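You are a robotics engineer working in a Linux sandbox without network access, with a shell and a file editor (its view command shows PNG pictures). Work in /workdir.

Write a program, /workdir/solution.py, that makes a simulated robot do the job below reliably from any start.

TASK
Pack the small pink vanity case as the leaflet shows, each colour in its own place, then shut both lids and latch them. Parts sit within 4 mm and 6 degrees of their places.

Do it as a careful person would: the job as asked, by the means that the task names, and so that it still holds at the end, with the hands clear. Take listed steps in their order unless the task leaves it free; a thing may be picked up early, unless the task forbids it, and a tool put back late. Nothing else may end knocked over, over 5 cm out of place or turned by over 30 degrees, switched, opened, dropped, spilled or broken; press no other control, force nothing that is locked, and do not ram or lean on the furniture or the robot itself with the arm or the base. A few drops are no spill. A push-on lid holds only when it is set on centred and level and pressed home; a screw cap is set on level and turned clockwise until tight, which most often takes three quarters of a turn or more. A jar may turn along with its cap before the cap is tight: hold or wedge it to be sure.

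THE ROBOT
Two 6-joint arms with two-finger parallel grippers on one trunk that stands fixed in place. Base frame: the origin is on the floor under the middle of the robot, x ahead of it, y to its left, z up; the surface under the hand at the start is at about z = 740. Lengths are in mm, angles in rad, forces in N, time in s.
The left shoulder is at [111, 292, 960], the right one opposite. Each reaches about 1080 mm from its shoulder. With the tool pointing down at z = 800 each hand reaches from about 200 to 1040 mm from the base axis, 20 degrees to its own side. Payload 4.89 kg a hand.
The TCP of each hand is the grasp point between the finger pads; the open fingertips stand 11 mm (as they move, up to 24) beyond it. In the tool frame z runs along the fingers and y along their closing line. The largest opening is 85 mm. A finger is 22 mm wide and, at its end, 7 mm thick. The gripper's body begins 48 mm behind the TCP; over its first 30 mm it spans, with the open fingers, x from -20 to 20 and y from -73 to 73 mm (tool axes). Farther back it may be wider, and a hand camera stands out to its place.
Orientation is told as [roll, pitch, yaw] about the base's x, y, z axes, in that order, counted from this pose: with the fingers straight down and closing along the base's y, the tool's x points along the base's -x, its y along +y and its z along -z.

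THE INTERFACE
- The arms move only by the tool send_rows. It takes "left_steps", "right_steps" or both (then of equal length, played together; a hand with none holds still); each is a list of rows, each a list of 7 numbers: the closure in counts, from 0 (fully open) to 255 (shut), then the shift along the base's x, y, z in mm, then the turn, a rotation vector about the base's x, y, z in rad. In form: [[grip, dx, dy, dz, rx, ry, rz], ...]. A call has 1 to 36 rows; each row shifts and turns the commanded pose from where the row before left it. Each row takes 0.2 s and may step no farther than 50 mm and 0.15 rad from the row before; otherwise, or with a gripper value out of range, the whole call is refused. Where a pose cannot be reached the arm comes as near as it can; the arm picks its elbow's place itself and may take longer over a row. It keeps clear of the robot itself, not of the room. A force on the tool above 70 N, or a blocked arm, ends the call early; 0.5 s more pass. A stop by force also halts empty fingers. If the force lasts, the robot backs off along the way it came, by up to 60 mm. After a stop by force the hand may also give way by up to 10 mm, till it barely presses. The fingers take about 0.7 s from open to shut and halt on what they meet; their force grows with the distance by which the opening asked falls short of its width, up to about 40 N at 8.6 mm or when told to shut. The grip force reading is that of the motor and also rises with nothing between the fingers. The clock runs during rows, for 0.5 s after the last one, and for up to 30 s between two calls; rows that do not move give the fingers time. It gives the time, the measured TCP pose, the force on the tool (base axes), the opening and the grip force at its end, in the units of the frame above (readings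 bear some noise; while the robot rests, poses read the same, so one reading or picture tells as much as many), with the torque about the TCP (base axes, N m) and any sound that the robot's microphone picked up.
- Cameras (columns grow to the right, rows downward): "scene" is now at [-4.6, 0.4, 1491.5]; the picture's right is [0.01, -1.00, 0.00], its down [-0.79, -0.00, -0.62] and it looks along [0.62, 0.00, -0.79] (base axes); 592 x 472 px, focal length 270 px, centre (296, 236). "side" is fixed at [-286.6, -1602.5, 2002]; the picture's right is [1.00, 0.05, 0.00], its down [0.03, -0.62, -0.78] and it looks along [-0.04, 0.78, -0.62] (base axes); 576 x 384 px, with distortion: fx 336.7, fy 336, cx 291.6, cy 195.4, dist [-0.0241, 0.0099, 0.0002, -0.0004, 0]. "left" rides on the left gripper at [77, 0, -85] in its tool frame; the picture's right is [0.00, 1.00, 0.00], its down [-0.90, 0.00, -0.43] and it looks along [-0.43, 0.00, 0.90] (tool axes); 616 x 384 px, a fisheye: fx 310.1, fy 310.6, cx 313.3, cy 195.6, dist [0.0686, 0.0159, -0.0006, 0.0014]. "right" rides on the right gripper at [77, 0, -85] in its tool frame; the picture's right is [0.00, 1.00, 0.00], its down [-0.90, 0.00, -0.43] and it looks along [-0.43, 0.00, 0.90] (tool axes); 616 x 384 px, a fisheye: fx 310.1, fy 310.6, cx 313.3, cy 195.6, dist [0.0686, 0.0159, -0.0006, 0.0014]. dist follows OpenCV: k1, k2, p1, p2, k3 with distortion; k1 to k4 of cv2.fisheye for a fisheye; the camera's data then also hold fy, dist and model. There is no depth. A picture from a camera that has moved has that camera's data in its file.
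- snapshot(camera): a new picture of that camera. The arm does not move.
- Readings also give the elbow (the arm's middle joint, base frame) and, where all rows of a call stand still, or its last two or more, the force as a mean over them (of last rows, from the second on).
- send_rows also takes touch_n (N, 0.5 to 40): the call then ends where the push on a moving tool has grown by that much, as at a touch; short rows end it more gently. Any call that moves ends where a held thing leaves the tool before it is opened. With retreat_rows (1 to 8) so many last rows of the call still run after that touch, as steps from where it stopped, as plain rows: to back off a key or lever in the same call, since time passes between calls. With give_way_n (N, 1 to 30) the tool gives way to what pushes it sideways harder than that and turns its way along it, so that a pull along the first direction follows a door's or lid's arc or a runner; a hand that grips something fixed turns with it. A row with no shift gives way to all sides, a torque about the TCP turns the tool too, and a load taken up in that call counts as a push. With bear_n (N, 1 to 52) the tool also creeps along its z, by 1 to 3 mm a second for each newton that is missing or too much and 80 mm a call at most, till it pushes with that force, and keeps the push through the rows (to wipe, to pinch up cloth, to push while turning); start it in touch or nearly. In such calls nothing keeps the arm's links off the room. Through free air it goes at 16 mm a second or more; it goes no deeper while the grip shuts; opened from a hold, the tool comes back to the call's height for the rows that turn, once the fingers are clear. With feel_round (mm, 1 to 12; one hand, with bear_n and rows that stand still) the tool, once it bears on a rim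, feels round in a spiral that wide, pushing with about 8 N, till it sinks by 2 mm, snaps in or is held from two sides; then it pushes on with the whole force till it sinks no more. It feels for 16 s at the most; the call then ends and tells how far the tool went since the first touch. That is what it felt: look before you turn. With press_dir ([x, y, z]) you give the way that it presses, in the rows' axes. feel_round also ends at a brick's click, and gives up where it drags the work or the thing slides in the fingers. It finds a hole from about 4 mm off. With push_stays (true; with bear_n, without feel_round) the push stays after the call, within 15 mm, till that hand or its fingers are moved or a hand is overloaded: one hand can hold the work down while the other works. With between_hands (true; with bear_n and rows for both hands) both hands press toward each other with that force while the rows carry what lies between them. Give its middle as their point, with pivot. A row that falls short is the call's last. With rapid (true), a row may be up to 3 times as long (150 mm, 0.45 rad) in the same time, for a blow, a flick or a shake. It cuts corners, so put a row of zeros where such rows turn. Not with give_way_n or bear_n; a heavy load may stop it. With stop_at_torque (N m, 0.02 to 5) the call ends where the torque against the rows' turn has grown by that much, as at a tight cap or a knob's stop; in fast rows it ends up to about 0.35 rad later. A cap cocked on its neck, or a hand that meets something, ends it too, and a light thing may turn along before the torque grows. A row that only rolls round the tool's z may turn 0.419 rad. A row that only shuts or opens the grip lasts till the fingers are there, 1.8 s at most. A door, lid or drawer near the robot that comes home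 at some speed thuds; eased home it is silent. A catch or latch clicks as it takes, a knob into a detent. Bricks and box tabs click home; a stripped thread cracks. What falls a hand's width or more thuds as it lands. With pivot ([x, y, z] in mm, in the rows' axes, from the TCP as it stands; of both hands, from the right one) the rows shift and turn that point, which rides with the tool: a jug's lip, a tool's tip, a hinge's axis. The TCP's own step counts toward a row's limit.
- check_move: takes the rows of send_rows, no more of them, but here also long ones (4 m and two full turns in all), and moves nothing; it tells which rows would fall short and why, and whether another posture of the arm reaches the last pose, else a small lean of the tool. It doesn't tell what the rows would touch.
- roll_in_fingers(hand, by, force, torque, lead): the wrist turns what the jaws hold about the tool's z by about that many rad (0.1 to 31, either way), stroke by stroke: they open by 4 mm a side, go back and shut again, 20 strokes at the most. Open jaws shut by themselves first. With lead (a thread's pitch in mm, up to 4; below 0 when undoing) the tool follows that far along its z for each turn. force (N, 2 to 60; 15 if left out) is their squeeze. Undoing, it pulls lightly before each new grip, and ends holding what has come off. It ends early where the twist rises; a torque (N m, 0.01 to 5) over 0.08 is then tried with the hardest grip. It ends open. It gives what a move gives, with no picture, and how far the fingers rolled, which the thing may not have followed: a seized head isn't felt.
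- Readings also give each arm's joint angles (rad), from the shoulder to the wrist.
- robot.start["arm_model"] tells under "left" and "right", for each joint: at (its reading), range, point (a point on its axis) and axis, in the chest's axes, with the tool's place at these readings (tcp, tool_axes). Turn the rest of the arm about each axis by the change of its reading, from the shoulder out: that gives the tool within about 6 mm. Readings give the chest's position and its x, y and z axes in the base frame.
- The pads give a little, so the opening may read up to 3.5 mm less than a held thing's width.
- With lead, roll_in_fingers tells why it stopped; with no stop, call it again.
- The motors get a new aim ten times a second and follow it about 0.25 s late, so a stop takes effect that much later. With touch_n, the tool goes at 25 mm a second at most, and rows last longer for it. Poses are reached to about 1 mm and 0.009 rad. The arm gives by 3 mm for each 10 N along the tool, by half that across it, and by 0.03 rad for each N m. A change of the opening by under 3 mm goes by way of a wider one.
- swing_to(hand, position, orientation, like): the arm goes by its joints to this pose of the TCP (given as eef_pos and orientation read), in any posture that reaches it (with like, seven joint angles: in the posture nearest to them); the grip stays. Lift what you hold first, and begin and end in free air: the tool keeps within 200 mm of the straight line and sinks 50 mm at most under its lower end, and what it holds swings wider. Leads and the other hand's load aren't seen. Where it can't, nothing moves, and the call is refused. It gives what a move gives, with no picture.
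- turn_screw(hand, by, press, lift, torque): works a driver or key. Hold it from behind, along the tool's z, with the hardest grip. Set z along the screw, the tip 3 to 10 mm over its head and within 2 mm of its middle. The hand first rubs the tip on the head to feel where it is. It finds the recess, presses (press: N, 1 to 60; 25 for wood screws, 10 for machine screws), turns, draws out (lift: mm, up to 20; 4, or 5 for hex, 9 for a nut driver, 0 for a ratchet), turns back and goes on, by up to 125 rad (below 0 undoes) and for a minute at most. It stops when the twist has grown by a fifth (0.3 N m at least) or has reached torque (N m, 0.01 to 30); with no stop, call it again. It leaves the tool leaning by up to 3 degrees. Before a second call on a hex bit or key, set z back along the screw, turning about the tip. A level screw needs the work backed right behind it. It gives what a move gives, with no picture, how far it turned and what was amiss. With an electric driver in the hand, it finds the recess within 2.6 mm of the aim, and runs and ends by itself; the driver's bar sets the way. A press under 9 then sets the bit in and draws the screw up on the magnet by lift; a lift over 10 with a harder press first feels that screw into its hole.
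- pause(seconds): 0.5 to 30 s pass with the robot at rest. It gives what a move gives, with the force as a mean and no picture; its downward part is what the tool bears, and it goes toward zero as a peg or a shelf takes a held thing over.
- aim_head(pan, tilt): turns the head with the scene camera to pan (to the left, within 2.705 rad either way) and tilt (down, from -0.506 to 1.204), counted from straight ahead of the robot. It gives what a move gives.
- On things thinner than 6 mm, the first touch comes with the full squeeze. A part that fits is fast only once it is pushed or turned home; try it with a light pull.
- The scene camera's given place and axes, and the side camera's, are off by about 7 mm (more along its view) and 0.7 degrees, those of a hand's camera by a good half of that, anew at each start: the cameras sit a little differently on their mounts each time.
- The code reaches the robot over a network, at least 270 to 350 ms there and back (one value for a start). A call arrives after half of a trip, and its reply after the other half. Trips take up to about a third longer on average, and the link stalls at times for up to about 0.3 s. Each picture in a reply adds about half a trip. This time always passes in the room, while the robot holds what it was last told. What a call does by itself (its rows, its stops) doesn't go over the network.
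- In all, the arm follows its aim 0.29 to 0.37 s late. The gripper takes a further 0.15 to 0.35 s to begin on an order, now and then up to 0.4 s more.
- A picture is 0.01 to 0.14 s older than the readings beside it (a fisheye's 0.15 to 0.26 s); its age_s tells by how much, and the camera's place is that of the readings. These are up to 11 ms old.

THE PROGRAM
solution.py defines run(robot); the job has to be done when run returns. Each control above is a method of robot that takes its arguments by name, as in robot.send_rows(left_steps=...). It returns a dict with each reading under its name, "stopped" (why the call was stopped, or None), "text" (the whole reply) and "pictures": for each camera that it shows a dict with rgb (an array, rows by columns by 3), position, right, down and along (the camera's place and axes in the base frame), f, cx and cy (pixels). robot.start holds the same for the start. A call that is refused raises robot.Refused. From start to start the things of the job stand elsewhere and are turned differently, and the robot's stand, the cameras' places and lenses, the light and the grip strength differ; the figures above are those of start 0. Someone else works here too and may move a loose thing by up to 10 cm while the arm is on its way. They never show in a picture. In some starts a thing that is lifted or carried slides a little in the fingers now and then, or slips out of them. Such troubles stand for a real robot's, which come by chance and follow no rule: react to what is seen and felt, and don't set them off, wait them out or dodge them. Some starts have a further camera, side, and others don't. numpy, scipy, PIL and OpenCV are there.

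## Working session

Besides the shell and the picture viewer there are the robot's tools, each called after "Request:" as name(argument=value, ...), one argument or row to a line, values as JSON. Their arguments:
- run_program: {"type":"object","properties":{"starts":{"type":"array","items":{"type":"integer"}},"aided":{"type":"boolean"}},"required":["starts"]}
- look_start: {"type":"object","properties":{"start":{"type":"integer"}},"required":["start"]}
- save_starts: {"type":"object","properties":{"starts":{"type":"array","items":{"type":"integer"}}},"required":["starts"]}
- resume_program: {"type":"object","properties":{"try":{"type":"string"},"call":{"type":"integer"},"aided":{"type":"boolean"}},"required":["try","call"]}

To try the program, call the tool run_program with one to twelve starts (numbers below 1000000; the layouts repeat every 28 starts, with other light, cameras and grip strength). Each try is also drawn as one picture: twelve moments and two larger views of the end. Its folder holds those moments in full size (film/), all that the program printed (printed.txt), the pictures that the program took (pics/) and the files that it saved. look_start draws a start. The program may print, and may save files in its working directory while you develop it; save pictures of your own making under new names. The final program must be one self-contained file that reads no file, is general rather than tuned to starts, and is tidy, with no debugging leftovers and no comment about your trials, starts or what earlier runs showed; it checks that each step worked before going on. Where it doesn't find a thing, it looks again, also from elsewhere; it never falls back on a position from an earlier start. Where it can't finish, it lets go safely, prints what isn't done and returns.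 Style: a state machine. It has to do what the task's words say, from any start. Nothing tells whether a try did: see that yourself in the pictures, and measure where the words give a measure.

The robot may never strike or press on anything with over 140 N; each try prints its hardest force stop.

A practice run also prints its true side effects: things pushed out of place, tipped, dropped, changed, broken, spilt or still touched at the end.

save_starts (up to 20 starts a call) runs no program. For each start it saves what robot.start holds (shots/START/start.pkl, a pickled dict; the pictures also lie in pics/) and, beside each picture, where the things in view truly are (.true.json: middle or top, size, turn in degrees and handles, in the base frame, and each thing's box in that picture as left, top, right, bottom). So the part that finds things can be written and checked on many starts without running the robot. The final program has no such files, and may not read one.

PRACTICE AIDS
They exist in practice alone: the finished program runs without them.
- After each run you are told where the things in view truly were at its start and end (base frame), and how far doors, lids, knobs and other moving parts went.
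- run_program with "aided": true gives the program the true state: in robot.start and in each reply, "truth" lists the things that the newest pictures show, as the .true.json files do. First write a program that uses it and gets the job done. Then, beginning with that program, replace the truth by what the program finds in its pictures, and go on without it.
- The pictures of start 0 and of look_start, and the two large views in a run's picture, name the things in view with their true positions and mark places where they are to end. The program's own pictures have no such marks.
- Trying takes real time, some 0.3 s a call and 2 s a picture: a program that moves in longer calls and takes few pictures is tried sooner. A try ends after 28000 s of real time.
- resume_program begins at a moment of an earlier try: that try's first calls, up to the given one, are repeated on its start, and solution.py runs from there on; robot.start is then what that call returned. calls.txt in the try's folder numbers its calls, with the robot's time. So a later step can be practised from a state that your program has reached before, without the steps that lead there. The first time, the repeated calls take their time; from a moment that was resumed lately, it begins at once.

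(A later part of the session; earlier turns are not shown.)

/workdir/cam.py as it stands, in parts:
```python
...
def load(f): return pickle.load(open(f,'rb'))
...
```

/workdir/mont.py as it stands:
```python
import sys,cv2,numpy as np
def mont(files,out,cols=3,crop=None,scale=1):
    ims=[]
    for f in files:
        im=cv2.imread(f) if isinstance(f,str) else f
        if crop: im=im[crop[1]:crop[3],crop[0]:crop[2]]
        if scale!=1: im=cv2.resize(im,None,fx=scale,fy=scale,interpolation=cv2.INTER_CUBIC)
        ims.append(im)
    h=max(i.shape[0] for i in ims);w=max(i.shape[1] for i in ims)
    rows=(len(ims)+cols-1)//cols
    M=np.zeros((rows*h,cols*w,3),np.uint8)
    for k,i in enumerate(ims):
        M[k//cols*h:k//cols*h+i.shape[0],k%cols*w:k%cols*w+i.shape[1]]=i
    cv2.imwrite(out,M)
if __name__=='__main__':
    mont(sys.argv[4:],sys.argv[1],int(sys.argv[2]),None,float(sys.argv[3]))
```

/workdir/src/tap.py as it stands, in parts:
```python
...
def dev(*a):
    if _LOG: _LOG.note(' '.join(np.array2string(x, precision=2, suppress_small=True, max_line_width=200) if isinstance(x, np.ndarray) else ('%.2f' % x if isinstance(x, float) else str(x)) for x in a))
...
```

Request:
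run_program(
  starts=[28,29,30,31,32,33,34,35,36,37,38,39],
  aided=true,
)

```text
start 28: the program ran to its end; ended at 99 s after 50 calls; force stops 0; side effects: none; picture: runs/014_start28/film.png
truly, at the start (base frame, mm): case divider middle [646.0, -367.0, 776.0], turned -90.0 degrees; case divider middle [684.0, -367.0, 776.0], turned -90.0 degrees; matte lip colour middle [565.0, 168.0, 782.0], turned -179.0 degrees; matte lip colour middle [520.0, 482.0, 776.0], turned 51.0 degrees; matte lip colour middle [585.0, 230.0, 782.0], turned -17.0 degrees; matte lip colour middle [619.0, 164.0, 782.0], turned 158.0 degrees; nail lacquer middle [365.0, 138.0, 782.0], turned 94.0 degrees; nail lacquer middle [438.0, 164.0, 782.0], turned -16.0 degrees; nail lacquer middle [633.0, 353.0, 782.0], turned -172.0 degrees; skin tint middle [465.0, 287.0, 782.0], turned -5.0 degrees; skin tint middle [496.0, 460.0, 758.0], turned 179.0 degrees; small lift-out tray middle [508.0, -386.0, 766.0], turned 89.0 degrees; wispy lash box middle [827.0, 234.0, 750.0], turned -156.0 degrees; cotton pad box middle [715.0, 236.0, 755.0], turned 83.0 degrees; brow palette middle [421.0, 481.0, 750.0], turned -82.0 degrees; hoop earring box middle [637.0, 434.0, 754.0], turned -153.0 degrees
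truly, at the end (base frame, mm): case divider middle [646.0, -367.0, 776.0], turned -90.0 degrees; case divider middle [684.0, -367.0, 776.0], turned -90.0 degrees; matte lip colour middle [565.0, 168.0, 782.0], turned -179.0 degrees; matte lip colour middle [520.0, 482.0, 776.0], turned 51.0 degrees; matte lip colour middle [585.0, 230.0, 782.0], turned -17.0 degrees; matte lip colour middle [619.0, 164.0, 782.0], turned 158.0 degrees; nail lacquer middle [365.0, 138.0, 782.0], turned 94.0 degrees; nail lacquer middle [438.0, 164.0, 782.0], turned -16.0 degrees; nail lacquer middle [633.0, 353.0, 782.0], turned -172.0 degrees; skin tint middle [465.0, 287.0, 782.0], turned -5.0 degrees; skin tint middle [496.0, 460.0, 758.0], turned 179.0 degrees; small lift-out tray middle [508.0, -386.0, 766.0], turned 89.0 degrees; wispy lash box middle [827.0, 234.0, 750.0], turned -156.0 degrees; cotton pad box middle [715.0, 236.0, 755.0], turned 83.0 degrees; brow palette middle [421.0, 481.0, 750.0], turned -82.0 degrees; hoop earring box middle [637.0, 434.0, 754.0], turned -153.0 degrees
truly, parts that move: vanity case plain lid turns from 0 (shut) to 135 (open) degrees: 135 at the start, 135 to 135 on the way, 135 at the end

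start 29: the program ran to its end; ended at 100 s after 50 calls; force stops 0; side effects: none; picture: runs/014_start29/film.png
truly, at the start (base frame, mm): case divider middle [596.0, -367.0, 776.0], turned -90.0 degrees; case divider middle [634.0, -367.0, 776.0], turned -90.0 degrees; matte lip colour middle [632.0, 425.0, 776.0], turned -81.0 degrees; matte lip colour middle [475.0, 315.0, 782.0], turned 157.0 degrees; matte lip colour middle [620.0, 273.0, 782.0], turned 59.0 degrees; matte lip colour middle [699.0, 346.0, 751.0], turned 91.0 degrees; nail lacquer middle [536.0, 288.0, 782.0], turned 166.0 degrees; nail lacquer middle [587.0, 326.0, 782.0], turned -65.0 degrees; nail lacquer middle [531.0, 449.0, 776.0], turned 134.0 degrees; skin tint middle [463.0, 458.0, 776.0], turned -150.0 degrees; skin tint middle [320.0, 264.0, 782.0], turned -137.0 degrees; small lift-out tray middle [413.0, -456.0, 766.0], turned -13.0 degrees; wispy lash box middle [348.0, 486.0, 750.0], turned 20.0 degrees; cotton pad box middle [774.0, 222.0, 750.0], turned 83.0 degrees; brow palette middle [593.0, 219.0, 756.0], turned -90.0 degrees; hoop earring box middle [483.0, 221.0, 756.0], turned -90.0 degrees
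truly, at the end (base frame, mm): case divider middle [596.0, -367.0, 776.0], turned -90.0 degrees; case divider middle [634.0, -367.0, 776.0], turned -90.0 degrees; matte lip colour middle [632.0, 425.0, 776.0], turned -81.0 degrees; matte lip colour middle [475.0, 315.0, 782.0], turned 157.0 degrees; matte lip colour middle [620.0, 273.0, 782.0], turned 59.0 degrees; matte lip colour middle [699.0, 346.0, 751.0], turned 91.0 degrees; nail lacquer middle [536.0, 288.0, 782.0], turned 166.0 degrees; nail lacquer middle [587.0, 326.0, 782.0], turned -65.0 degrees; nail lacquer middle [531.0, 449.0, 776.0], turned 134.0 degrees; skin tint middle [463.0, 458.0, 776.0], turned -150.0 degrees; skin tint middle [320.0, 264.0, 782.0], turned -137.0 degrees; small lift-out tray middle [413.0, -456.0, 766.0], turned -13.0 degrees; wispy lash box middle [348.0, 486.0, 750.0], turned 20.0 degrees; cotton pad box middle [774.0, 222.0, 750.0], turned 83.0 degrees; brow palette middle [593.0, 219.0, 756.0], turned -90.0 degrees; hoop earring box middle [483.0, 221.0, 756.0], turned -90.0 degrees

start 30: the program ran to its end; ended at 90 s after 48 calls; force stops 0; side effects: none; picture: runs/014_start30/film.png
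truly, at the start (base frame, mm): case divider middle [696.0, -417.0, 776.0], turned -90.0 degrees; case divider middle [734.0, -417.0, 776.0], turned -90.0 degrees; matte lip colour middle [392.0, 208.0, 776.0], turned 172.0 degrees; matte lip colour middle [518.0, 207.0, 782.0], turned -159.0 degrees; matte lip colour middle [431.0, 310.0, 782.0], turned -7.0 degrees; matte lip colour middle [575.0, 402.0, 776.0], turned 176.0 degrees; nail lacquer middle [417.0, 408.0, 776.0], turned 67.0 degrees; nail lacquer middle [747.0, 242.0, 782.0], turned 177.0 degrees; nail lacquer middle [396.0, -20.0, 776.0], turned -10.0 degrees; skin tint middle [819.0, 233.0, 776.0], turned 84.0 degrees; skin tint middle [433.0, 151.0, 782.0], turned -137.0 degrees; small lift-out tray middle [521.0, -458.0, 766.0], turned -180.0 degrees; wispy lash box middle [726.0, 394.0, 753.0], turned -41.0 degrees; cotton pad box middle [668.0, 157.0, 756.0], turned -142.0 degrees; brow palette middle [512.0, 423.0, 750.0], turned 8.0 degrees; hoop earring box middle [562.0, 137.0, 756.0], turned 57.0 degrees
truly, at the end (base frame, mm): case divider middle [696.0, -417.0, 776.0], turned -90.0 degrees; case divider middle [734.0, -417.0, 776.0], turned -90.0 degrees; matte lip colour middle [392.0, 208.0, 776.0], turned 172.0 degrees; matte lip colour middle [518.0, 207.0, 782.0], turned -159.0 degrees; matte lip colour middle [431.0, 310.0, 782.0], turned -7.0 degrees; matte lip colour middle [575.0, 402.0, 776.0], turned 176.0 degrees; nail lacquer middle [417.0, 408.0, 776.0], turned 67.0 degrees; nail lacquer middle [747.0, 242.0, 782.0], turned 177.0 degrees; nail lacquer middle [396.0, -20.0, 776.0], turned -10.0 degrees; skin tint middle [819.0, 233.0, 776.0], turned 84.0 degrees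; skin tint middle [433.0, 151.0, 782.0], turned -137.0 degrees; small lift-out tray middle [521.0, -458.0, 766.0], turned -180.0 degrees; wispy lash box middle [726.0, 394.0, 753.0], turned -41.0 degrees; cotton pad box middle [668.0, 157.0, 756.0], turned -142.0 degrees; brow palette middle [512.0, 423.0, 750.0], turned 8.0 degrees; hoop earring box middle [562.0, 137.0, 756.0], turned 57.0 degrees

start 31: the program ran to its end; ended at 97 s after 48 calls; force stops 0; side effects: none; picture: runs/014_start31/film.png
truly, at the start (base frame, mm): case divider middle [696.0, -367.0, 776.0], turned -90.0 degrees; case divider middle [734.0, -367.0, 776.0], turned -90.0 degrees; matte lip colour middle [561.0, 162.0, 782.0], turned 4.0 degrees; matte lip colour middle [394.0, 57.0, 776.0], turned 69.0 degrees; matte lip colour middle [430.0, 16.0, 782.0], turned -67.0 degrees; matte lip colour middle [425.0, 337.0, 782.0], turned 127.0 degrees; nail lacquer middle [424.0, 129.0, 782.0], turned 59.0 degrees; nail lacquer middle [553.0, 461.0, 776.0], turned -16.0 degrees; nail lacquer middle [509.0, 248.0, 782.0], turned -14.0 degrees; skin tint middle [509.0, 375.0, 782.0], turned -16.0 degrees; skin tint middle [586.0, 319.0, 782.0], turned 25.0 degrees; small lift-out tray middle [542.0, -448.0, 766.0], turned 1.0 degrees; wispy lash box middle [745.0, 379.0, 756.0], turned -106.0 degrees; cotton pad box middle [693.0, 296.0, 756.0], turned -90.0 degrees; brow palette middle [726.0, 200.0, 756.0], turned 163.0 degrees; hoop earring box middle [701.0, 467.0, 750.0], turned -71.0 degrees
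truly, at the end (base frame, mm): case divider middle [696.0, -367.0, 776.0], turned -90.0 degrees; case divider middle [734.0, -367.0, 776.0], turned -90.0 degrees; matte lip colour middle [561.0, 162.0, 782.0], turned 4.0 degrees; matte lip colour middle [394.0, 57.0, 776.0], turned 69.0 degrees; matte lip colour middle [430.0, 16.0, 782.0], turned -67.0 degrees; matte lip colour middle [425.0, 337.0, 782.0], turned 127.0 degrees; nail lacquer middle [424.0, 129.0, 782.0], turned 59.0 degrees; nail lacquer middle [553.0, 461.0, 776.0], turned -16.0 degrees; nail lacquer middle [509.0, 248.0, 782.0], turned -14.0 degrees; skin tint middle [509.0, 375.0, 782.0], turned -16.0 degrees; skin tint middle [586.0, 319.0, 782.0], turned 25.0 degrees; small lift-out tray middle [542.0, -448.0, 766.0], turned 1.0 degrees; wispy lash box middle [745.0, 379.0, 756.0], turned -106.0 degrees; cotton pad box middle [693.0, 296.0, 756.0], turned -90.0 degrees; brow palette middle [726.0, 200.0, 756.0], turned 163.0 degrees; hoop earring box middle [701.0, 467.0, 750.0], turned -71.0 degrees
truly, parts that move: vanity case plain lid turns from 0 (shut) to 135 (open) degrees: 135 at the start, 135 to 135 on the way, 135 at the end

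start 32: the program ran to its end; ended at 95 s after 48 calls; force stops 0; side effects: none; picture: runs/014_start32/film.png
truly, at the start (base frame, mm): case divider middle [546.0, -367.0, 776.0], turned -90.0 degrees; case divider middle [584.0, -367.0, 776.0], turned -90.0 degrees; matte lip colour middle [245.0, 177.0, 776.0], turned 171.0 degrees; matte lip colour middle [272.0, 111.0, 782.0], turned 116.0 degrees; matte lip colour middle [333.0, 205.0, 782.0], turned -69.0 degrees; matte lip colour middle [241.0, 400.0, 776.0], turned -115.0 degrees; nail lacquer middle [603.0, 470.0, 776.0], turned 123.0 degrees; nail lacquer middle [597.0, 118.0, 782.0], turned 7.0 degrees; nail lacquer middle [358.0, 262.0, 782.0], turned -54.0 degrees; skin tint middle [659.0, 198.0, 776.0], turned 26.0 degrees; skin tint middle [451.0, 184.0, 782.0], turned 175.0 degrees; small lift-out tray middle [381.0, -334.0, 766.0], turned -177.0 degrees; wispy lash box middle [449.0, 451.0, 753.0], turned -169.0 degrees; cotton pad box middle [567.0, 293.0, 756.0], turned -36.0 degrees; brow palette middle [323.0, 413.0, 755.0], turned -104.0 degrees; hoop earring box middle [435.0, 254.0, 756.0], turned -5.0 degrees
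truly, at the end (base frame, mm): case divider middle [546.0, -367.0, 776.0], turned -90.0 degrees; case divider middle [584.0, -367.0, 776.0], turned -90.0 degrees; matte lip colour middle [245.0, 177.0, 776.0], turned 171.0 degrees; matte lip colour middle [272.0, 111.0, 782.0], turned 116.0 degrees; matte lip colour middle [333.0, 205.0, 782.0], turned -69.0 degrees; matte lip colour middle [241.0, 400.0, 776.0], turned -115.0 degrees; nail lacquer middle [603.0, 470.0, 776.0], turned 123.0 degrees; nail lacquer middle [597.0, 118.0, 782.0], turned 7.0 degrees; nail lacquer middle [358.0, 262.0, 782.0], turned -54.0 degrees; skin tint middle [659.0, 198.0, 776.0], turned 26.0 degrees; skin tint middle [451.0, 184.0, 782.0], turned 175.0 degrees; small lift-out tray middle [381.0, -334.0, 766.0], turned -177.0 degrees; wispy lash box middle [449.0, 451.0, 753.0], turned -169.0 degrees; cotton pad box middle [567.0, 293.0, 756.0], turned -36.0 degrees; brow palette middle [323.0, 413.0, 755.0], turned -104.0 degrees; hoop earring box middle [435.0, 254.0, 756.0], turned -5.0 degrees
truly, parts that move: vanity case front latch turns from 0 (shut) to 120 (open) degrees: 120 at the start, 120 to 120 on the way, 120 at the end; vanity case handle lid turns from 0 (shut) to 135 (open) degrees: 135 at the start, 135 to 135 on the way, 135 at the end; vanity case rear latch turns from 0 (shut) to 120 (open) degrees: 120 at the start, 120 to 120 on the way, 120 at the end; vanity case plain lid turns from 0 (shut) to 135 (open) degrees: 135 at the start, 135 to 135 on the way, 135 at the end

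start 33: the program ran to its end; ended at 96 s after 50 calls; force stops 0; side effects: none; picture: runs/014_start33/film.png
truly, at the start (base frame, mm): case divider middle [646.0, -467.0, 776.0], turned -90.0 degrees; case divider middle [684.0, -467.0, 776.0], turned -90.0 degrees; matte lip colour middle [341.0, 218.0, 776.0], turned 51.0 degrees; matte lip colour middle [519.0, 261.0, 782.0], turned -91.0 degrees; matte lip colour middle [495.0, 370.0, 776.0], turned -24.0 degrees; matte lip colour middle [694.0, 354.0, 751.0], turned -1.0 degrees; nail lacquer middle [729.0, 190.0, 776.0], turned 172.0 degrees; nail lacquer middle [373.0, 323.0, 776.0], turned 155.0 degrees; nail lacquer middle [369.0, 53.0, 782.0], turned -2.0 degrees; skin tint middle [388.0, 399.0, 776.0], turned 117.0 degrees; skin tint middle [797.0, 180.0, 776.0], turned -50.0 degrees; small lift-out tray middle [488.0, -467.0, 766.0], turned -90.0 degrees; wispy lash box middle [612.0, 308.0, 756.0], turned -56.0 degrees; cotton pad box middle [619.0, 210.0, 756.0], turned 101.0 degrees; brow palette middle [598.0, 117.0, 756.0], turned 89.0 degrees; hoop earring box middle [474.0, 117.0, 756.0], turned 168.0 degrees
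truly, at the end (base frame, mm): case divider middle [646.0, -467.0, 776.0], turned -90.0 degrees; case divider middle [684.0, -467.0, 776.0], turned -90.0 degrees; matte lip colour middle [341.0, 218.0, 776.0], turned 51.0 degrees; matte lip colour middle [519.0, 261.0, 782.0], turned -91.0 degrees; matte lip colour middle [495.0, 370.0, 776.0], turned -24.0 degrees; matte lip colour middle [694.0, 354.0, 751.0], turned -1.0 degrees; nail lacquer middle [729.0, 190.0, 776.0], turned 172.0 degrees; nail lacquer middle [373.0, 323.0, 776.0], turned 155.0 degrees; nail lacquer middle [369.0, 53.0, 782.0], turned -2.0 degrees; skin tint middle [388.0, 399.0, 776.0], turned 117.0 degrees; skin tint middle [797.0, 180.0, 776.0], turned -50.0 degrees; small lift-out tray middle [488.0, -467.0, 766.0], turned -90.0 degrees; wispy lash box middle [612.0, 308.0, 756.0], turned -56.0 degrees; cotton pad box middle [619.0, 210.0, 756.0], turned 101.0 degrees; brow palette middle [598.0, 117.0, 756.0], turned 89.0 degrees; hoop earring box middle [474.0, 117.0, 756.0], turned 168.0 degrees

start 34: the program ran to its end; ended at 93 s after 48 calls; force stops 0; side effects: none; picture: runs/014_start34/film.png
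truly, at the start (base frame, mm): case divider middle [746.0, -317.0, 776.0], turned -90.0 degrees; case divider middle [784.0, -317.0, 776.0], turned -90.0 degrees; matte lip colour middle [516.0, 557.0, 776.0], turned 130.0 degrees; matte lip colour middle [504.0, 371.0, 782.0], turned 12.0 degrees; matte lip colour middle [443.0, 243.0, 776.0], turned 167.0 degrees; matte lip colour middle [477.0, 495.0, 776.0], turned -137.0 degrees; nail lacquer middle [601.0, 524.0, 776.0], turned -14.0 degrees; nail lacquer middle [440.0, 366.0, 776.0], turned -130.0 degrees; nail lacquer middle [547.0, 399.0, 782.0], turned -173.0 degrees; skin tint middle [484.0, 430.0, 782.0], turned 38.0 degrees; skin tint middle [481.0, 304.0, 782.0], turned -48.0 degrees; small lift-out tray middle [636.0, -363.0, 766.0], turned -180.0 degrees; wispy lash box middle [790.0, 466.0, 755.0], turned 103.0 degrees; cotton pad box middle [633.0, 423.0, 756.0], turned 94.0 degrees; brow palette middle [743.0, 269.0, 756.0], turned -90.0 degrees; hoop earring box middle [589.0, 243.0, 756.0], turned 52.0 degrees
truly, at the end (base frame, mm): case divider middle [746.0, -317.0, 776.0], turned -90.0 degrees; case divider middle [784.0, -317.0, 776.0], turned -90.0 degrees; matte lip colour middle [516.0, 557.0, 776.0], turned 130.0 degrees; matte lip colour middle [504.0, 371.0, 782.0], turned 12.0 degrees; matte lip colour middle [443.0, 243.0, 776.0], turned 167.0 degrees; matte lip colour middle [477.0, 495.0, 776.0], turned -137.0 degrees; nail lacquer middle [601.0, 524.0, 776.0], turned -14.0 degrees; nail lacquer middle [440.0, 366.0, 776.0], turned -130.0 degrees; nail lacquer middle [547.0, 399.0, 782.0], turned -173.0 degrees; skin tint middle [484.0, 430.0, 782.0], turned 38.0 degrees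; skin tint middle [481.0, 304.0, 782.0], turned -48.0 degrees; small lift-out tray middle [636.0, -363.0, 766.0], turned -180.0 degrees; wispy lash box middle [790.0, 466.0, 755.0], turned 103.0 degrees; cotton pad box middle [633.0, 423.0, 756.0], turned 94.0 degrees; brow palette middle [743.0, 269.0, 756.0], turned -90.0 degrees; hoop earring box middle [589.0, 243.0, 756.0], turned 52.0 degrees

start 35: the program ran to its end; ended at 92 s after 48 calls; force stops 0; side effects: none; picture: runs/014_start35/film.png
truly, at the start (base frame, mm): case divider middle [596.0, -417.0, 776.0], turned -90.0 degrees; case divider middle [634.0, -417.0, 776.0], turned -90.0 degrees; matte lip colour middle [633.0, 245.0, 782.0], turned -34.0 degrees; matte lip colour middle [326.0, 238.0, 782.0], turned 153.0 degrees; matte lip colour middle [325.0, -142.0, 782.0], turned -88.0 degrees; matte lip colour middle [575.0, 167.0, 782.0], turned -47.0 degrees; nail lacquer middle [288.0, 143.0, 776.0], turned -126.0 degrees; nail lacquer middle [413.0, 219.0, 782.0], turned -174.0 degrees; nail lacquer middle [448.0, 460.0, 776.0], turned -139.0 degrees; skin tint middle [500.0, 261.0, 782.0], turned -157.0 degrees; skin tint middle [521.0, 125.0, 782.0], turned 179.0 degrees; small lift-out tray middle [394.0, -436.0, 766.0], turned -13.0 degrees; wispy lash box middle [633.0, 398.0, 753.0], turned 146.0 degrees; cotton pad box middle [568.0, 280.0, 756.0], turned -6.0 degrees; brow palette middle [785.0, 131.0, 750.0], turned -104.0 degrees; hoop earring box middle [336.0, 387.0, 753.0], turned 127.0 degrees
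truly, at the end (base frame, mm): case divider middle [596.0, -417.0, 776.0], turned -90.0 degrees; case divider middle [634.0, -417.0, 776.0], turned -90.0 degrees; matte lip colour middle [633.0, 245.0, 782.0], turned -34.0 degrees; matte lip colour middle [326.0, 238.0, 782.0], turned 153.0 degrees; matte lip colour middle [325.0, -142.0, 782.0], turned -88.0 degrees; matte lip colour middle [575.0, 167.0, 782.0], turned -47.0 degrees; nail lacquer middle [288.0, 143.0, 776.0], turned -126.0 degrees; nail lacquer middle [413.0, 219.0, 782.0], turned -174.0 degrees; nail lacquer middle [448.0, 460.0, 776.0], turned -139.0 degrees; skin tint middle [500.0, 261.0, 782.0], turned -157.0 degrees; skin tint middle [521.0, 125.0, 782.0], turned 179.0 degrees; small lift-out tray middle [394.0, -436.0, 766.0], turned -13.0 degrees; wispy lash box middle [633.0, 398.0, 753.0], turned 146.0 degrees; cotton pad box middle [568.0, 280.0, 756.0], turned -6.0 degrees; brow palette middle [785.0, 131.0, 750.0], turned -104.0 degrees; hoop earring box middle [336.0, 387.0, 753.0], turned 127.0 degrees

start 36: the program ran to its end; ended at 97 s after 48 calls; force stops 0; side effects: none; picture: runs/014_start36/film.png
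truly, at the start (base frame, mm): case divider middle [696.0, -367.0, 776.0], turned -90.0 degrees; case divider middle [734.0, -367.0, 776.0], turned -90.0 degrees; matte lip colour middle [495.0, 298.0, 782.0], turned -128.0 degrees; matte lip colour middle [534.0, 357.0, 782.0], turned 166.0 degrees; matte lip colour middle [425.0, 458.0, 776.0], turned -164.0 degrees; matte lip colour middle [657.0, 307.0, 782.0], turned 99.0 degrees; nail lacquer middle [652.0, 436.0, 776.0], turned -69.0 degrees; nail lacquer middle [586.0, 164.0, 782.0], turned 7.0 degrees; nail lacquer middle [712.0, 307.0, 782.0], turned -135.0 degrees; skin tint middle [588.0, 453.0, 776.0], turned -124.0 degrees; skin tint middle [494.0, 431.0, 776.0], turned -173.0 degrees; small lift-out tray middle [493.0, -348.0, 766.0], turned -8.0 degrees; wispy lash box middle [628.0, 362.0, 756.0], turned -86.0 degrees; cotton pad box middle [873.0, 382.0, 750.0], turned 160.0 degrees; brow palette middle [725.0, 243.0, 756.0], turned -96.0 degrees; hoop earring box middle [420.0, 324.0, 756.0], turned 99.0 degrees
truly, at the end (base frame, mm): case divider middle [696.0, -367.0, 776.0], turned -90.0 degrees; case divider middle [734.0, -367.0, 776.0], turned -90.0 degrees; matte lip colour middle [495.0, 298.0, 782.0], turned -128.0 degrees; matte lip colour middle [534.0, 357.0, 782.0], turned 166.0 degrees; matte lip colour middle [425.0, 458.0, 776.0], turned -164.0 degrees; matte lip colour middle [657.0, 307.0, 782.0], turned 99.0 degrees; nail lacquer middle [652.0, 436.0, 776.0], turned -69.0 degrees; nail lacquer middle [586.0, 164.0, 782.0], turned 7.0 degrees; nail lacquer middle [712.0, 307.0, 782.0], turned -135.0 degrees; skin tint middle [588.0, 453.0, 776.0], turned -124.0 degrees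; skin tint middle [494.0, 431.0, 776.0], turned -173.0 degrees; small lift-out tray middle [493.0, -348.0, 766.0], turned -8.0 degrees; wispy lash box middle [628.0, 362.0, 756.0], turned -86.0 degrees; cotton pad box middle [873.0, 382.0, 750.0], turned 160.0 degrees; brow palette middle [725.0, 243.0, 756.0], turned -96.0 degrees; hoop earring box middle [420.0, 324.0, 756.0], turned 99.0 degrees
truly, parts that move: vanity case plain lid turns from 0 (shut) to 135 (open) degrees: 135 at the start, 135 to 135 on the way, 135 at the end

start 37: the program ran to its end; ended at 98 s after 50 calls; force stops 0; side effects: none; picture: runs/014_start37/film.png
truly, at the start (base frame, mm): case divider middle [596.0, -317.0, 776.0], turned -90.0 degrees; case divider middle [634.0, -317.0, 776.0], turned -90.0 degrees; matte lip colour middle [331.0, 257.0, 782.0], turned 166.0 degrees; matte lip colour middle [520.0, 378.0, 782.0], turned 9.0 degrees; matte lip colour middle [294.0, 340.0, 776.0], turned 104.0 degrees; matte lip colour middle [338.0, 505.0, 776.0], turned -171.0 degrees; nail lacquer middle [441.0, 538.0, 776.0], turned 142.0 degrees; nail lacquer middle [388.0, 489.0, 776.0], turned -1.0 degrees; nail lacquer middle [374.0, 234.0, 782.0], turned -170.0 degrees; skin tint middle [475.0, 350.0, 782.0], turned -90.0 degrees; skin tint middle [716.0, 361.0, 758.0], turned 84.0 degrees; small lift-out tray middle [417.0, -275.0, 766.0], turned 81.0 degrees; wispy lash box middle [738.0, 274.0, 750.0], turned 36.0 degrees; cotton pad box middle [624.0, 492.0, 750.0], turned -88.0 degrees; brow palette middle [595.0, 316.0, 756.0], turned 0.0 degrees; hoop earring box middle [437.0, 291.0, 756.0], turned 94.0 degrees
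truly, at the end (base frame, mm): case divider middle [596.0, -317.0, 776.0], turned -90.0 degrees; case divider middle [634.0, -317.0, 776.0], turned -90.0 degrees; matte lip colour middle [331.0, 257.0, 782.0], turned 166.0 degrees; matte lip colour middle [520.0, 378.0, 782.0], turned 9.0 degrees; matte lip colour middle [294.0, 340.0, 776.0], turned 104.0 degrees; matte lip colour middle [338.0, 505.0, 776.0], turned -171.0 degrees; nail lacquer middle [441.0, 538.0, 776.0], turned 142.0 degrees; nail lacquer middle [388.0, 489.0, 776.0], turned -1.0 degrees; nail lacquer middle [374.0, 234.0, 782.0], turned -170.0 degrees; skin tint middle [475.0, 350.0, 782.0], turned -90.0 degrees; skin tint middle [716.0, 361.0, 758.0], turned 84.0 degrees; small lift-out tray middle [417.0, -275.0, 766.0], turned 81.0 degrees; wispy lash box middle [738.0, 274.0, 750.0], turned 36.0 degrees; cotton pad box middle [624.0, 492.0, 750.0], turned -88.0 degrees; brow palette middle [595.0, 316.0, 756.0], turned 0.0 degrees; hoop earring box middle [437.0, 291.0, 756.0], turned 94.0 degrees

start 38: the program ran to its end; ended at 102 s after 50 calls; force stops 0; side effects: none; picture: runs/014_start38/film.png
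truly, at the start (base frame, mm): case divider middle [696.0, -417.0, 776.0], turned -90.0 degrees; case divider middle [734.0, -417.0, 776.0], turned -90.0 degrees; matte lip colour middle [488.0, 219.0, 782.0], turned -15.0 degrees; matte lip colour middle [440.0, 391.0, 751.0], turned 180.0 degrees; matte lip colour middle [456.0, 450.0, 776.0], turned 20.0 degrees; matte lip colour middle [538.0, 235.0, 782.0], turned -48.0 degrees; nail lacquer middle [416.0, 254.0, 782.0], turned -22.0 degrees; nail lacquer middle [424.0, 47.0, 782.0], turned 142.0 degrees; nail lacquer middle [655.0, 403.0, 776.0], turned 36.0 degrees; skin tint middle [749.0, 236.0, 782.0], turned 154.0 degrees; skin tint middle [648.0, 247.0, 782.0], turned -48.0 degrees; small lift-out tray middle [565.0, -436.0, 766.0], turned -179.0 degrees; wispy lash box middle [693.0, 323.0, 756.0], turned -90.0 degrees; cotton pad box middle [878.0, 264.0, 750.0], turned 159.0 degrees; brow palette middle [570.0, 445.0, 750.0], turned -14.0 degrees; hoop earring box middle [583.0, 171.0, 756.0], turned -90.0 degrees
truly, at the end (base frame, mm): case divider middle [696.0, -417.0, 776.0], turned -90.0 degrees; case divider middle [734.0, -417.0, 776.0], turned -90.0 degrees; matte lip colour middle [488.0, 219.0, 782.0], turned -15.0 degrees; matte lip colour middle [440.0, 391.0, 751.0], turned 180.0 degrees; matte lip colour middle [456.0, 450.0, 776.0], turned 20.0 degrees; matte lip colour middle [538.0, 235.0, 782.0], turned -48.0 degrees; nail lacquer middle [416.0, 254.0, 782.0], turned -22.0 degrees; nail lacquer middle [424.0, 47.0, 782.0], turned 142.0 degrees; nail lacquer middle [655.0, 403.0, 776.0], turned 36.0 degrees; skin tint middle [749.0, 236.0, 782.0], turned 154.0 degrees;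 skin tint middle [648.0, 247.0, 782.0], turned -48.0 degrees; small lift-out tray middle [565.0, -436.0, 766.0], turned -179.0 degrees; wispy lash box middle [693.0, 323.0, 756.0], turned -90.0 degrees; cotton pad box middle [878.0, 264.0, 750.0], turned 159.0 degrees; brow palette middle [570.0, 445.0, 750.0], turned -14.0 degrees; hoop earring box middle [583.0, 171.0, 756.0], turned -90.0 degrees

start 39: the program ran to its end; ended at 98 s after 50 calls; force stops 0; side effects: none; picture: runs/014_start39/film.png
truly, at the start (base frame, mm): case divider middle [696.0, -367.0, 776.0], turned -90.0 degrees; case divider middle [734.0, -367.0, 776.0], turned -90.0 degrees; matte lip colour middle [647.0, 296.0, 782.0], turned 155.0 degrees; matte lip colour middle [592.0, 283.0, 782.0], turned 155.0 degrees; matte lip colour middle [416.0, -5.0, 782.0], turned 134.0 degrees; matte lip colour middle [497.0, 273.0, 782.0], turned -161.0 degrees; nail lacquer middle [592.0, 332.0, 782.0], turned 24.0 degrees; nail lacquer middle [458.0, 404.0, 782.0], turned -108.0 degrees; nail lacquer middle [587.0, 467.0, 754.0], turned -1.0 degrees; skin tint middle [537.0, 475.0, 776.0], turned -57.0 degrees; skin tint middle [745.0, 290.0, 782.0], turned -41.0 degrees; small lift-out tray middle [538.0, -367.0, 766.0], turned -90.0 degrees; wispy lash box middle [693.0, 373.0, 756.0], turned -90.0 degrees; cotton pad box middle [786.0, 385.0, 753.0], turned 168.0 degrees; brow palette middle [712.0, 215.0, 756.0], turned -86.0 degrees; hoop earring box middle [583.0, 221.0, 756.0], turned -90.0 degrees
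truly, at the end (base frame, mm): case divider middle [696.0, -367.0, 776.0], turned -90.0 degrees; case divider middle [734.0, -367.0, 776.0], turned -90.0 degrees; matte lip colour middle [647.0, 296.0, 782.0], turned 155.0 degrees; matte lip colour middle [592.0, 283.0, 782.0], turned 155.0 degrees; matte lip colour middle [416.0, -5.0, 782.0], turned 134.0 degrees; matte lip colour middle [497.0, 273.0, 782.0], turned -161.0 degrees; nail lacquer middle [592.0, 332.0, 782.0], turned 24.0 degrees; nail lacquer middle [458.0, 404.0, 782.0], turned -108.0 degrees; nail lacquer middle [587.0, 467.0, 754.0], turned -1.0 degrees; skin tint middle [537.0, 475.0, 776.0], turned -57.0 degrees; skin tint middle [745.0, 290.0, 782.0], turned -41.0 degrees; small lift-out tray middle [538.0, -367.0, 766.0], turned -90.0 degrees; wispy lash box middle [693.0, 373.0, 756.0], turned -90.0 degrees; cotton pad box middle [786.0, 385.0, 753.0], turned 168.0 degrees; brow palette middle [712.0, 215.0, 756.0], turned -86.0 degrees; hoop earring box middle [583.0, 221.0, 756.0], turned -90.0 degrees
```

```bash
cd /workdir; cat runs/014_start28/dev.txt | cut -c1-420; ls -la runs/014_start28/log.pkl
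```

```text
[1 4] PIC scene
[2 4] case [533. -45.   0.]
[3 7] right 8 {'tail': (0.6, 0.3, 0.1)} err [-0.17  0.2  -0.11] [-4.    0.53 -2.  ]
[3 7] PIC tray0
[5 10] right 8 {'tail': (0.5,)} err [ 0.74  0.04 -0.21] [ 5.    2.53 -1.  ]
[5 10] PIC tray1
[7 14] right 10 {'tail': (0.6, 0.3, 0.1, 0.04, 0.02)} err [-0.2   0.53 -0.07] [ 0.    1.53 -3.8 ]
[7 14] PIC tray2
[9 17] right 10 {'tail': (0.6, 0.3, 0.1)} err [ 0.1  -0.05  0.1 ] [-4.    2.53 -1.8 ]
[9 17] PIC calR0
[11 21] right 13 {'tail': (0.5,)} err [-0.43  0.4  -0.4 ] [-2.   -1.47  2.  ]
[11 21] PIC calR1
[13 24] right 7 {'tail': (0.6, 0.3, 0.1, 0.04, 0.02)} err [-0.81  0.1   0.19] [-4.   -5.47  3.  ]
[13 24] PIC calR2
[15 29] right 15 {'tail': (0.6, 0.3, 0.1)} err [-0.5  -0.17  0.62] [0.   3.53 1.8 ]
[15 29] PIC calR3
[17 34] right 16 {} err [-0.8  0.1  0. ] [ 1.  1. -2.]
[18 36] right 8 {'tail': (0.6, 0.3, 0.1)} err [-0.69 -0.2   0.43] [ 2.    0.53 -3.  ]
[18 36] PIC leaf0
[20 41] right 18 {} err [-1.3  0.2  0.9] [ 6. -4.  2.]
[21 44] left 9 {'tail': (0.6, 0.3, 0.1)} err [ 0.43 -0.52 -0.27] [-2.    2.53  4.  ]
[21 44] PIC item0
[23 47] left 8 {'tail': (0.5,)} err [-0.4  -0.93 -1.61] [ 0.    0.53 -0.2 ]
[23 47] PIC item1
[25 51] left 12 {'tail': (0.6, 0.3, 0.1)} err [ 0.1  -1.35 -0.3 ] [ 2.   -1.47  1.8 ]
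[25 51] PIC calL0
[27 55] left 13 {'tail': (0.5,)} err [-0.33 -0.2  -0.9 ] [ 1.    2.53 -2.  ]
[27 55] PIC calL1
[29 58] left 7 {'tail': (0.6, 0.3, 0.1, 0.04, 0.02)} err [-0.91 -0.7  -0.31] [-2.   -4.47 -3.  ]
[29 58] PIC calL2
[31 63] left 15 {'tail': (0.6, 0.3, 0.1)} err [-1.2  -1.53 -0.68] [ 2.    4.53 -4.8 ]
[31 63] PIC calL3
[33 66] left 9 {'tail': (0.6, 0.3, 0.1)} err [ 0.1   0.25 -0.98] [0.   1.53 1.2 ]
[33 66] PIC itemB0
[35 70] left 9 {'tail': (0.5,)} err [-0.63 -1.41 -0.17] [-3.    0.53  1.  ]
[35 70] PIC itemB1
[37 73] left 10 {'tail': (0.6, 0.3, 0.1, 0.04, 0.02)} err [ 0.93  0.1  -1.21] [-5.    0.53  0.  ]
[37 73] PIC itemB2
[39 76] left 9 {'tail': (0.6, 0.3, 0.1)} err [-0.05 -1.5  -0.78] [ 0.   -2.47  0.  ]
[39 76] PIC itemB3
[41 80] left 9 {} err [ 0.  -0.8 -1.1] [-2.  0.  0.]
[41 80] PIC close cotton pad box [715.0, 236.0, 755.0]
[43 86] left 22 {} err [ 0.1 -1.5 -2. ] [-2.   2.  -2.2]
[43 86] PIC close skin tint [496.0, 460.0, 758.0]
[45 92] left 22 {} err [-1.7 -1.  -1.6] [ 2. -2.  0.]
[45 92] PIC close skin tint [465.0, 287.0, 782.0]
[47 97] left 22 {} err [-0.8  0.3 -1.4] [ 0.  -2.   0.8]
[47 97] PIC close skin tint [465.0, 287.0, 782.0]
[49 97] {'stopped': None, 'text': 'left hand would fall short: row 2, 3, 4 (row 2: joint 3 at its end (1 is at the shoulder); short by 429.0 mm and 0.0 rad; another posture of the arm reaches the last pose)', 'left hand would fall short': 'row 2, 3, 4 (row 2: joint 3 at its end (1 is at the shoulder); short by 429.0 mm and 0.0 rad; another posture of the arm reaches the last pose)', 'truth': [{'name': 'case divider',
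[50 97] {'stopped': None, 'text': 'every row is in reach', 'every row is in reach': '', 'truth': [{'name': 'case divider', 'centre': [646.0, -367.0, 776.0], 'size': [178.0, 3.0, 60.0], 'yaw': -90.0, 'tilt': 2, 'foot_top_z': [746.0, 806.0]}, {'name': 'case divider', 'centre': [684.0, -367.0, 776.0], 'size': [178.0, 3.0, 60.0], 'yaw': -90.0, 'tilt': 2, 'foot_top_z': [746.0, 806.0]}, {'name': 'matte lip colour', 'centre
-rw-r--r-- 1 agent agent 9272244 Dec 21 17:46 runs/014_start28/log.pkl
```

```bash
cd /workdir; export OMP_NUM_THREADS=1 OPENBLAS_NUM_THREADS=1; cat > lg.py <<'E'
import pickle,cv2,re,glob,numpy as np
def calls(d,decode=True):
    out=[]
    with open(d+'/log.pkl','rb') as f:
        while True:
            try: n,name,k,r=pickle.load(f)
            except Exception: break
            if decode:
                for p in r['pictures'].values(): p['rgb']=cv2.imdecode(p['rgb'],1)
            out.append((n,name,k,r))
    return out
def survey(d):
    C=calls(d); S={}
    for l in open(d+'/dev.txt'):
        m=re.match(r'\[(\d+) \d+\] PIC (.*)',l)
        if m:
            r=C[int(m[1])+1][3]; p=list(r['pictures'].values())[0]; p['truth']=r.get('truth'); S[m[2]]=p
    T=[]
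    for c in C[::-1]:
        for t in c[3].get('truth') or []:
            if not any(o['name']==t['name'] and np.linalg.norm(np.subtract(o['centre'],t['centre']))<5 for o in T): T.append(t)
    return S,T,C[0][3]
def bgr(p,flip=True): return np.ascontiguousarray(p['rgb'][::-1,::-1,::-1] if flip else p['rgb'][:,:,::-1])
E
python -c "
from lg import *
from mont import mont
S,T,st=survey('runs/014_start38')
print(list(S))
mont([bgr(p,k!='scene') for k,p in S.items() if k.startswith(('item','close'))],'v/a.png',3)
mont([cv2.resize(bgr(p,k!='scene'),(616,384)) for k,p in S.items() if not k.startswith(('item','close','calL'))],'v/b.png',3)
"
```

```text
['scene', 'tray0', 'tray1', 'tray2', 'calR0', 'calR1', 'calR2', 'calR3', 'leaf0', 'item0', 'item1', 'calL0', 'calL1', 'calL2', 'calL3', 'itemB0', 'itemB1', 'itemB2', 'itemB3', 'close cotton pad box [878.0, 264.0, 750.0]', 'close matte lip colour [440.0, 391.0, 751.0]', 'close skin tint [749.0, 236.0, 782.0]', 'close skin tint [648.0, 247.0, 782.0]']
```

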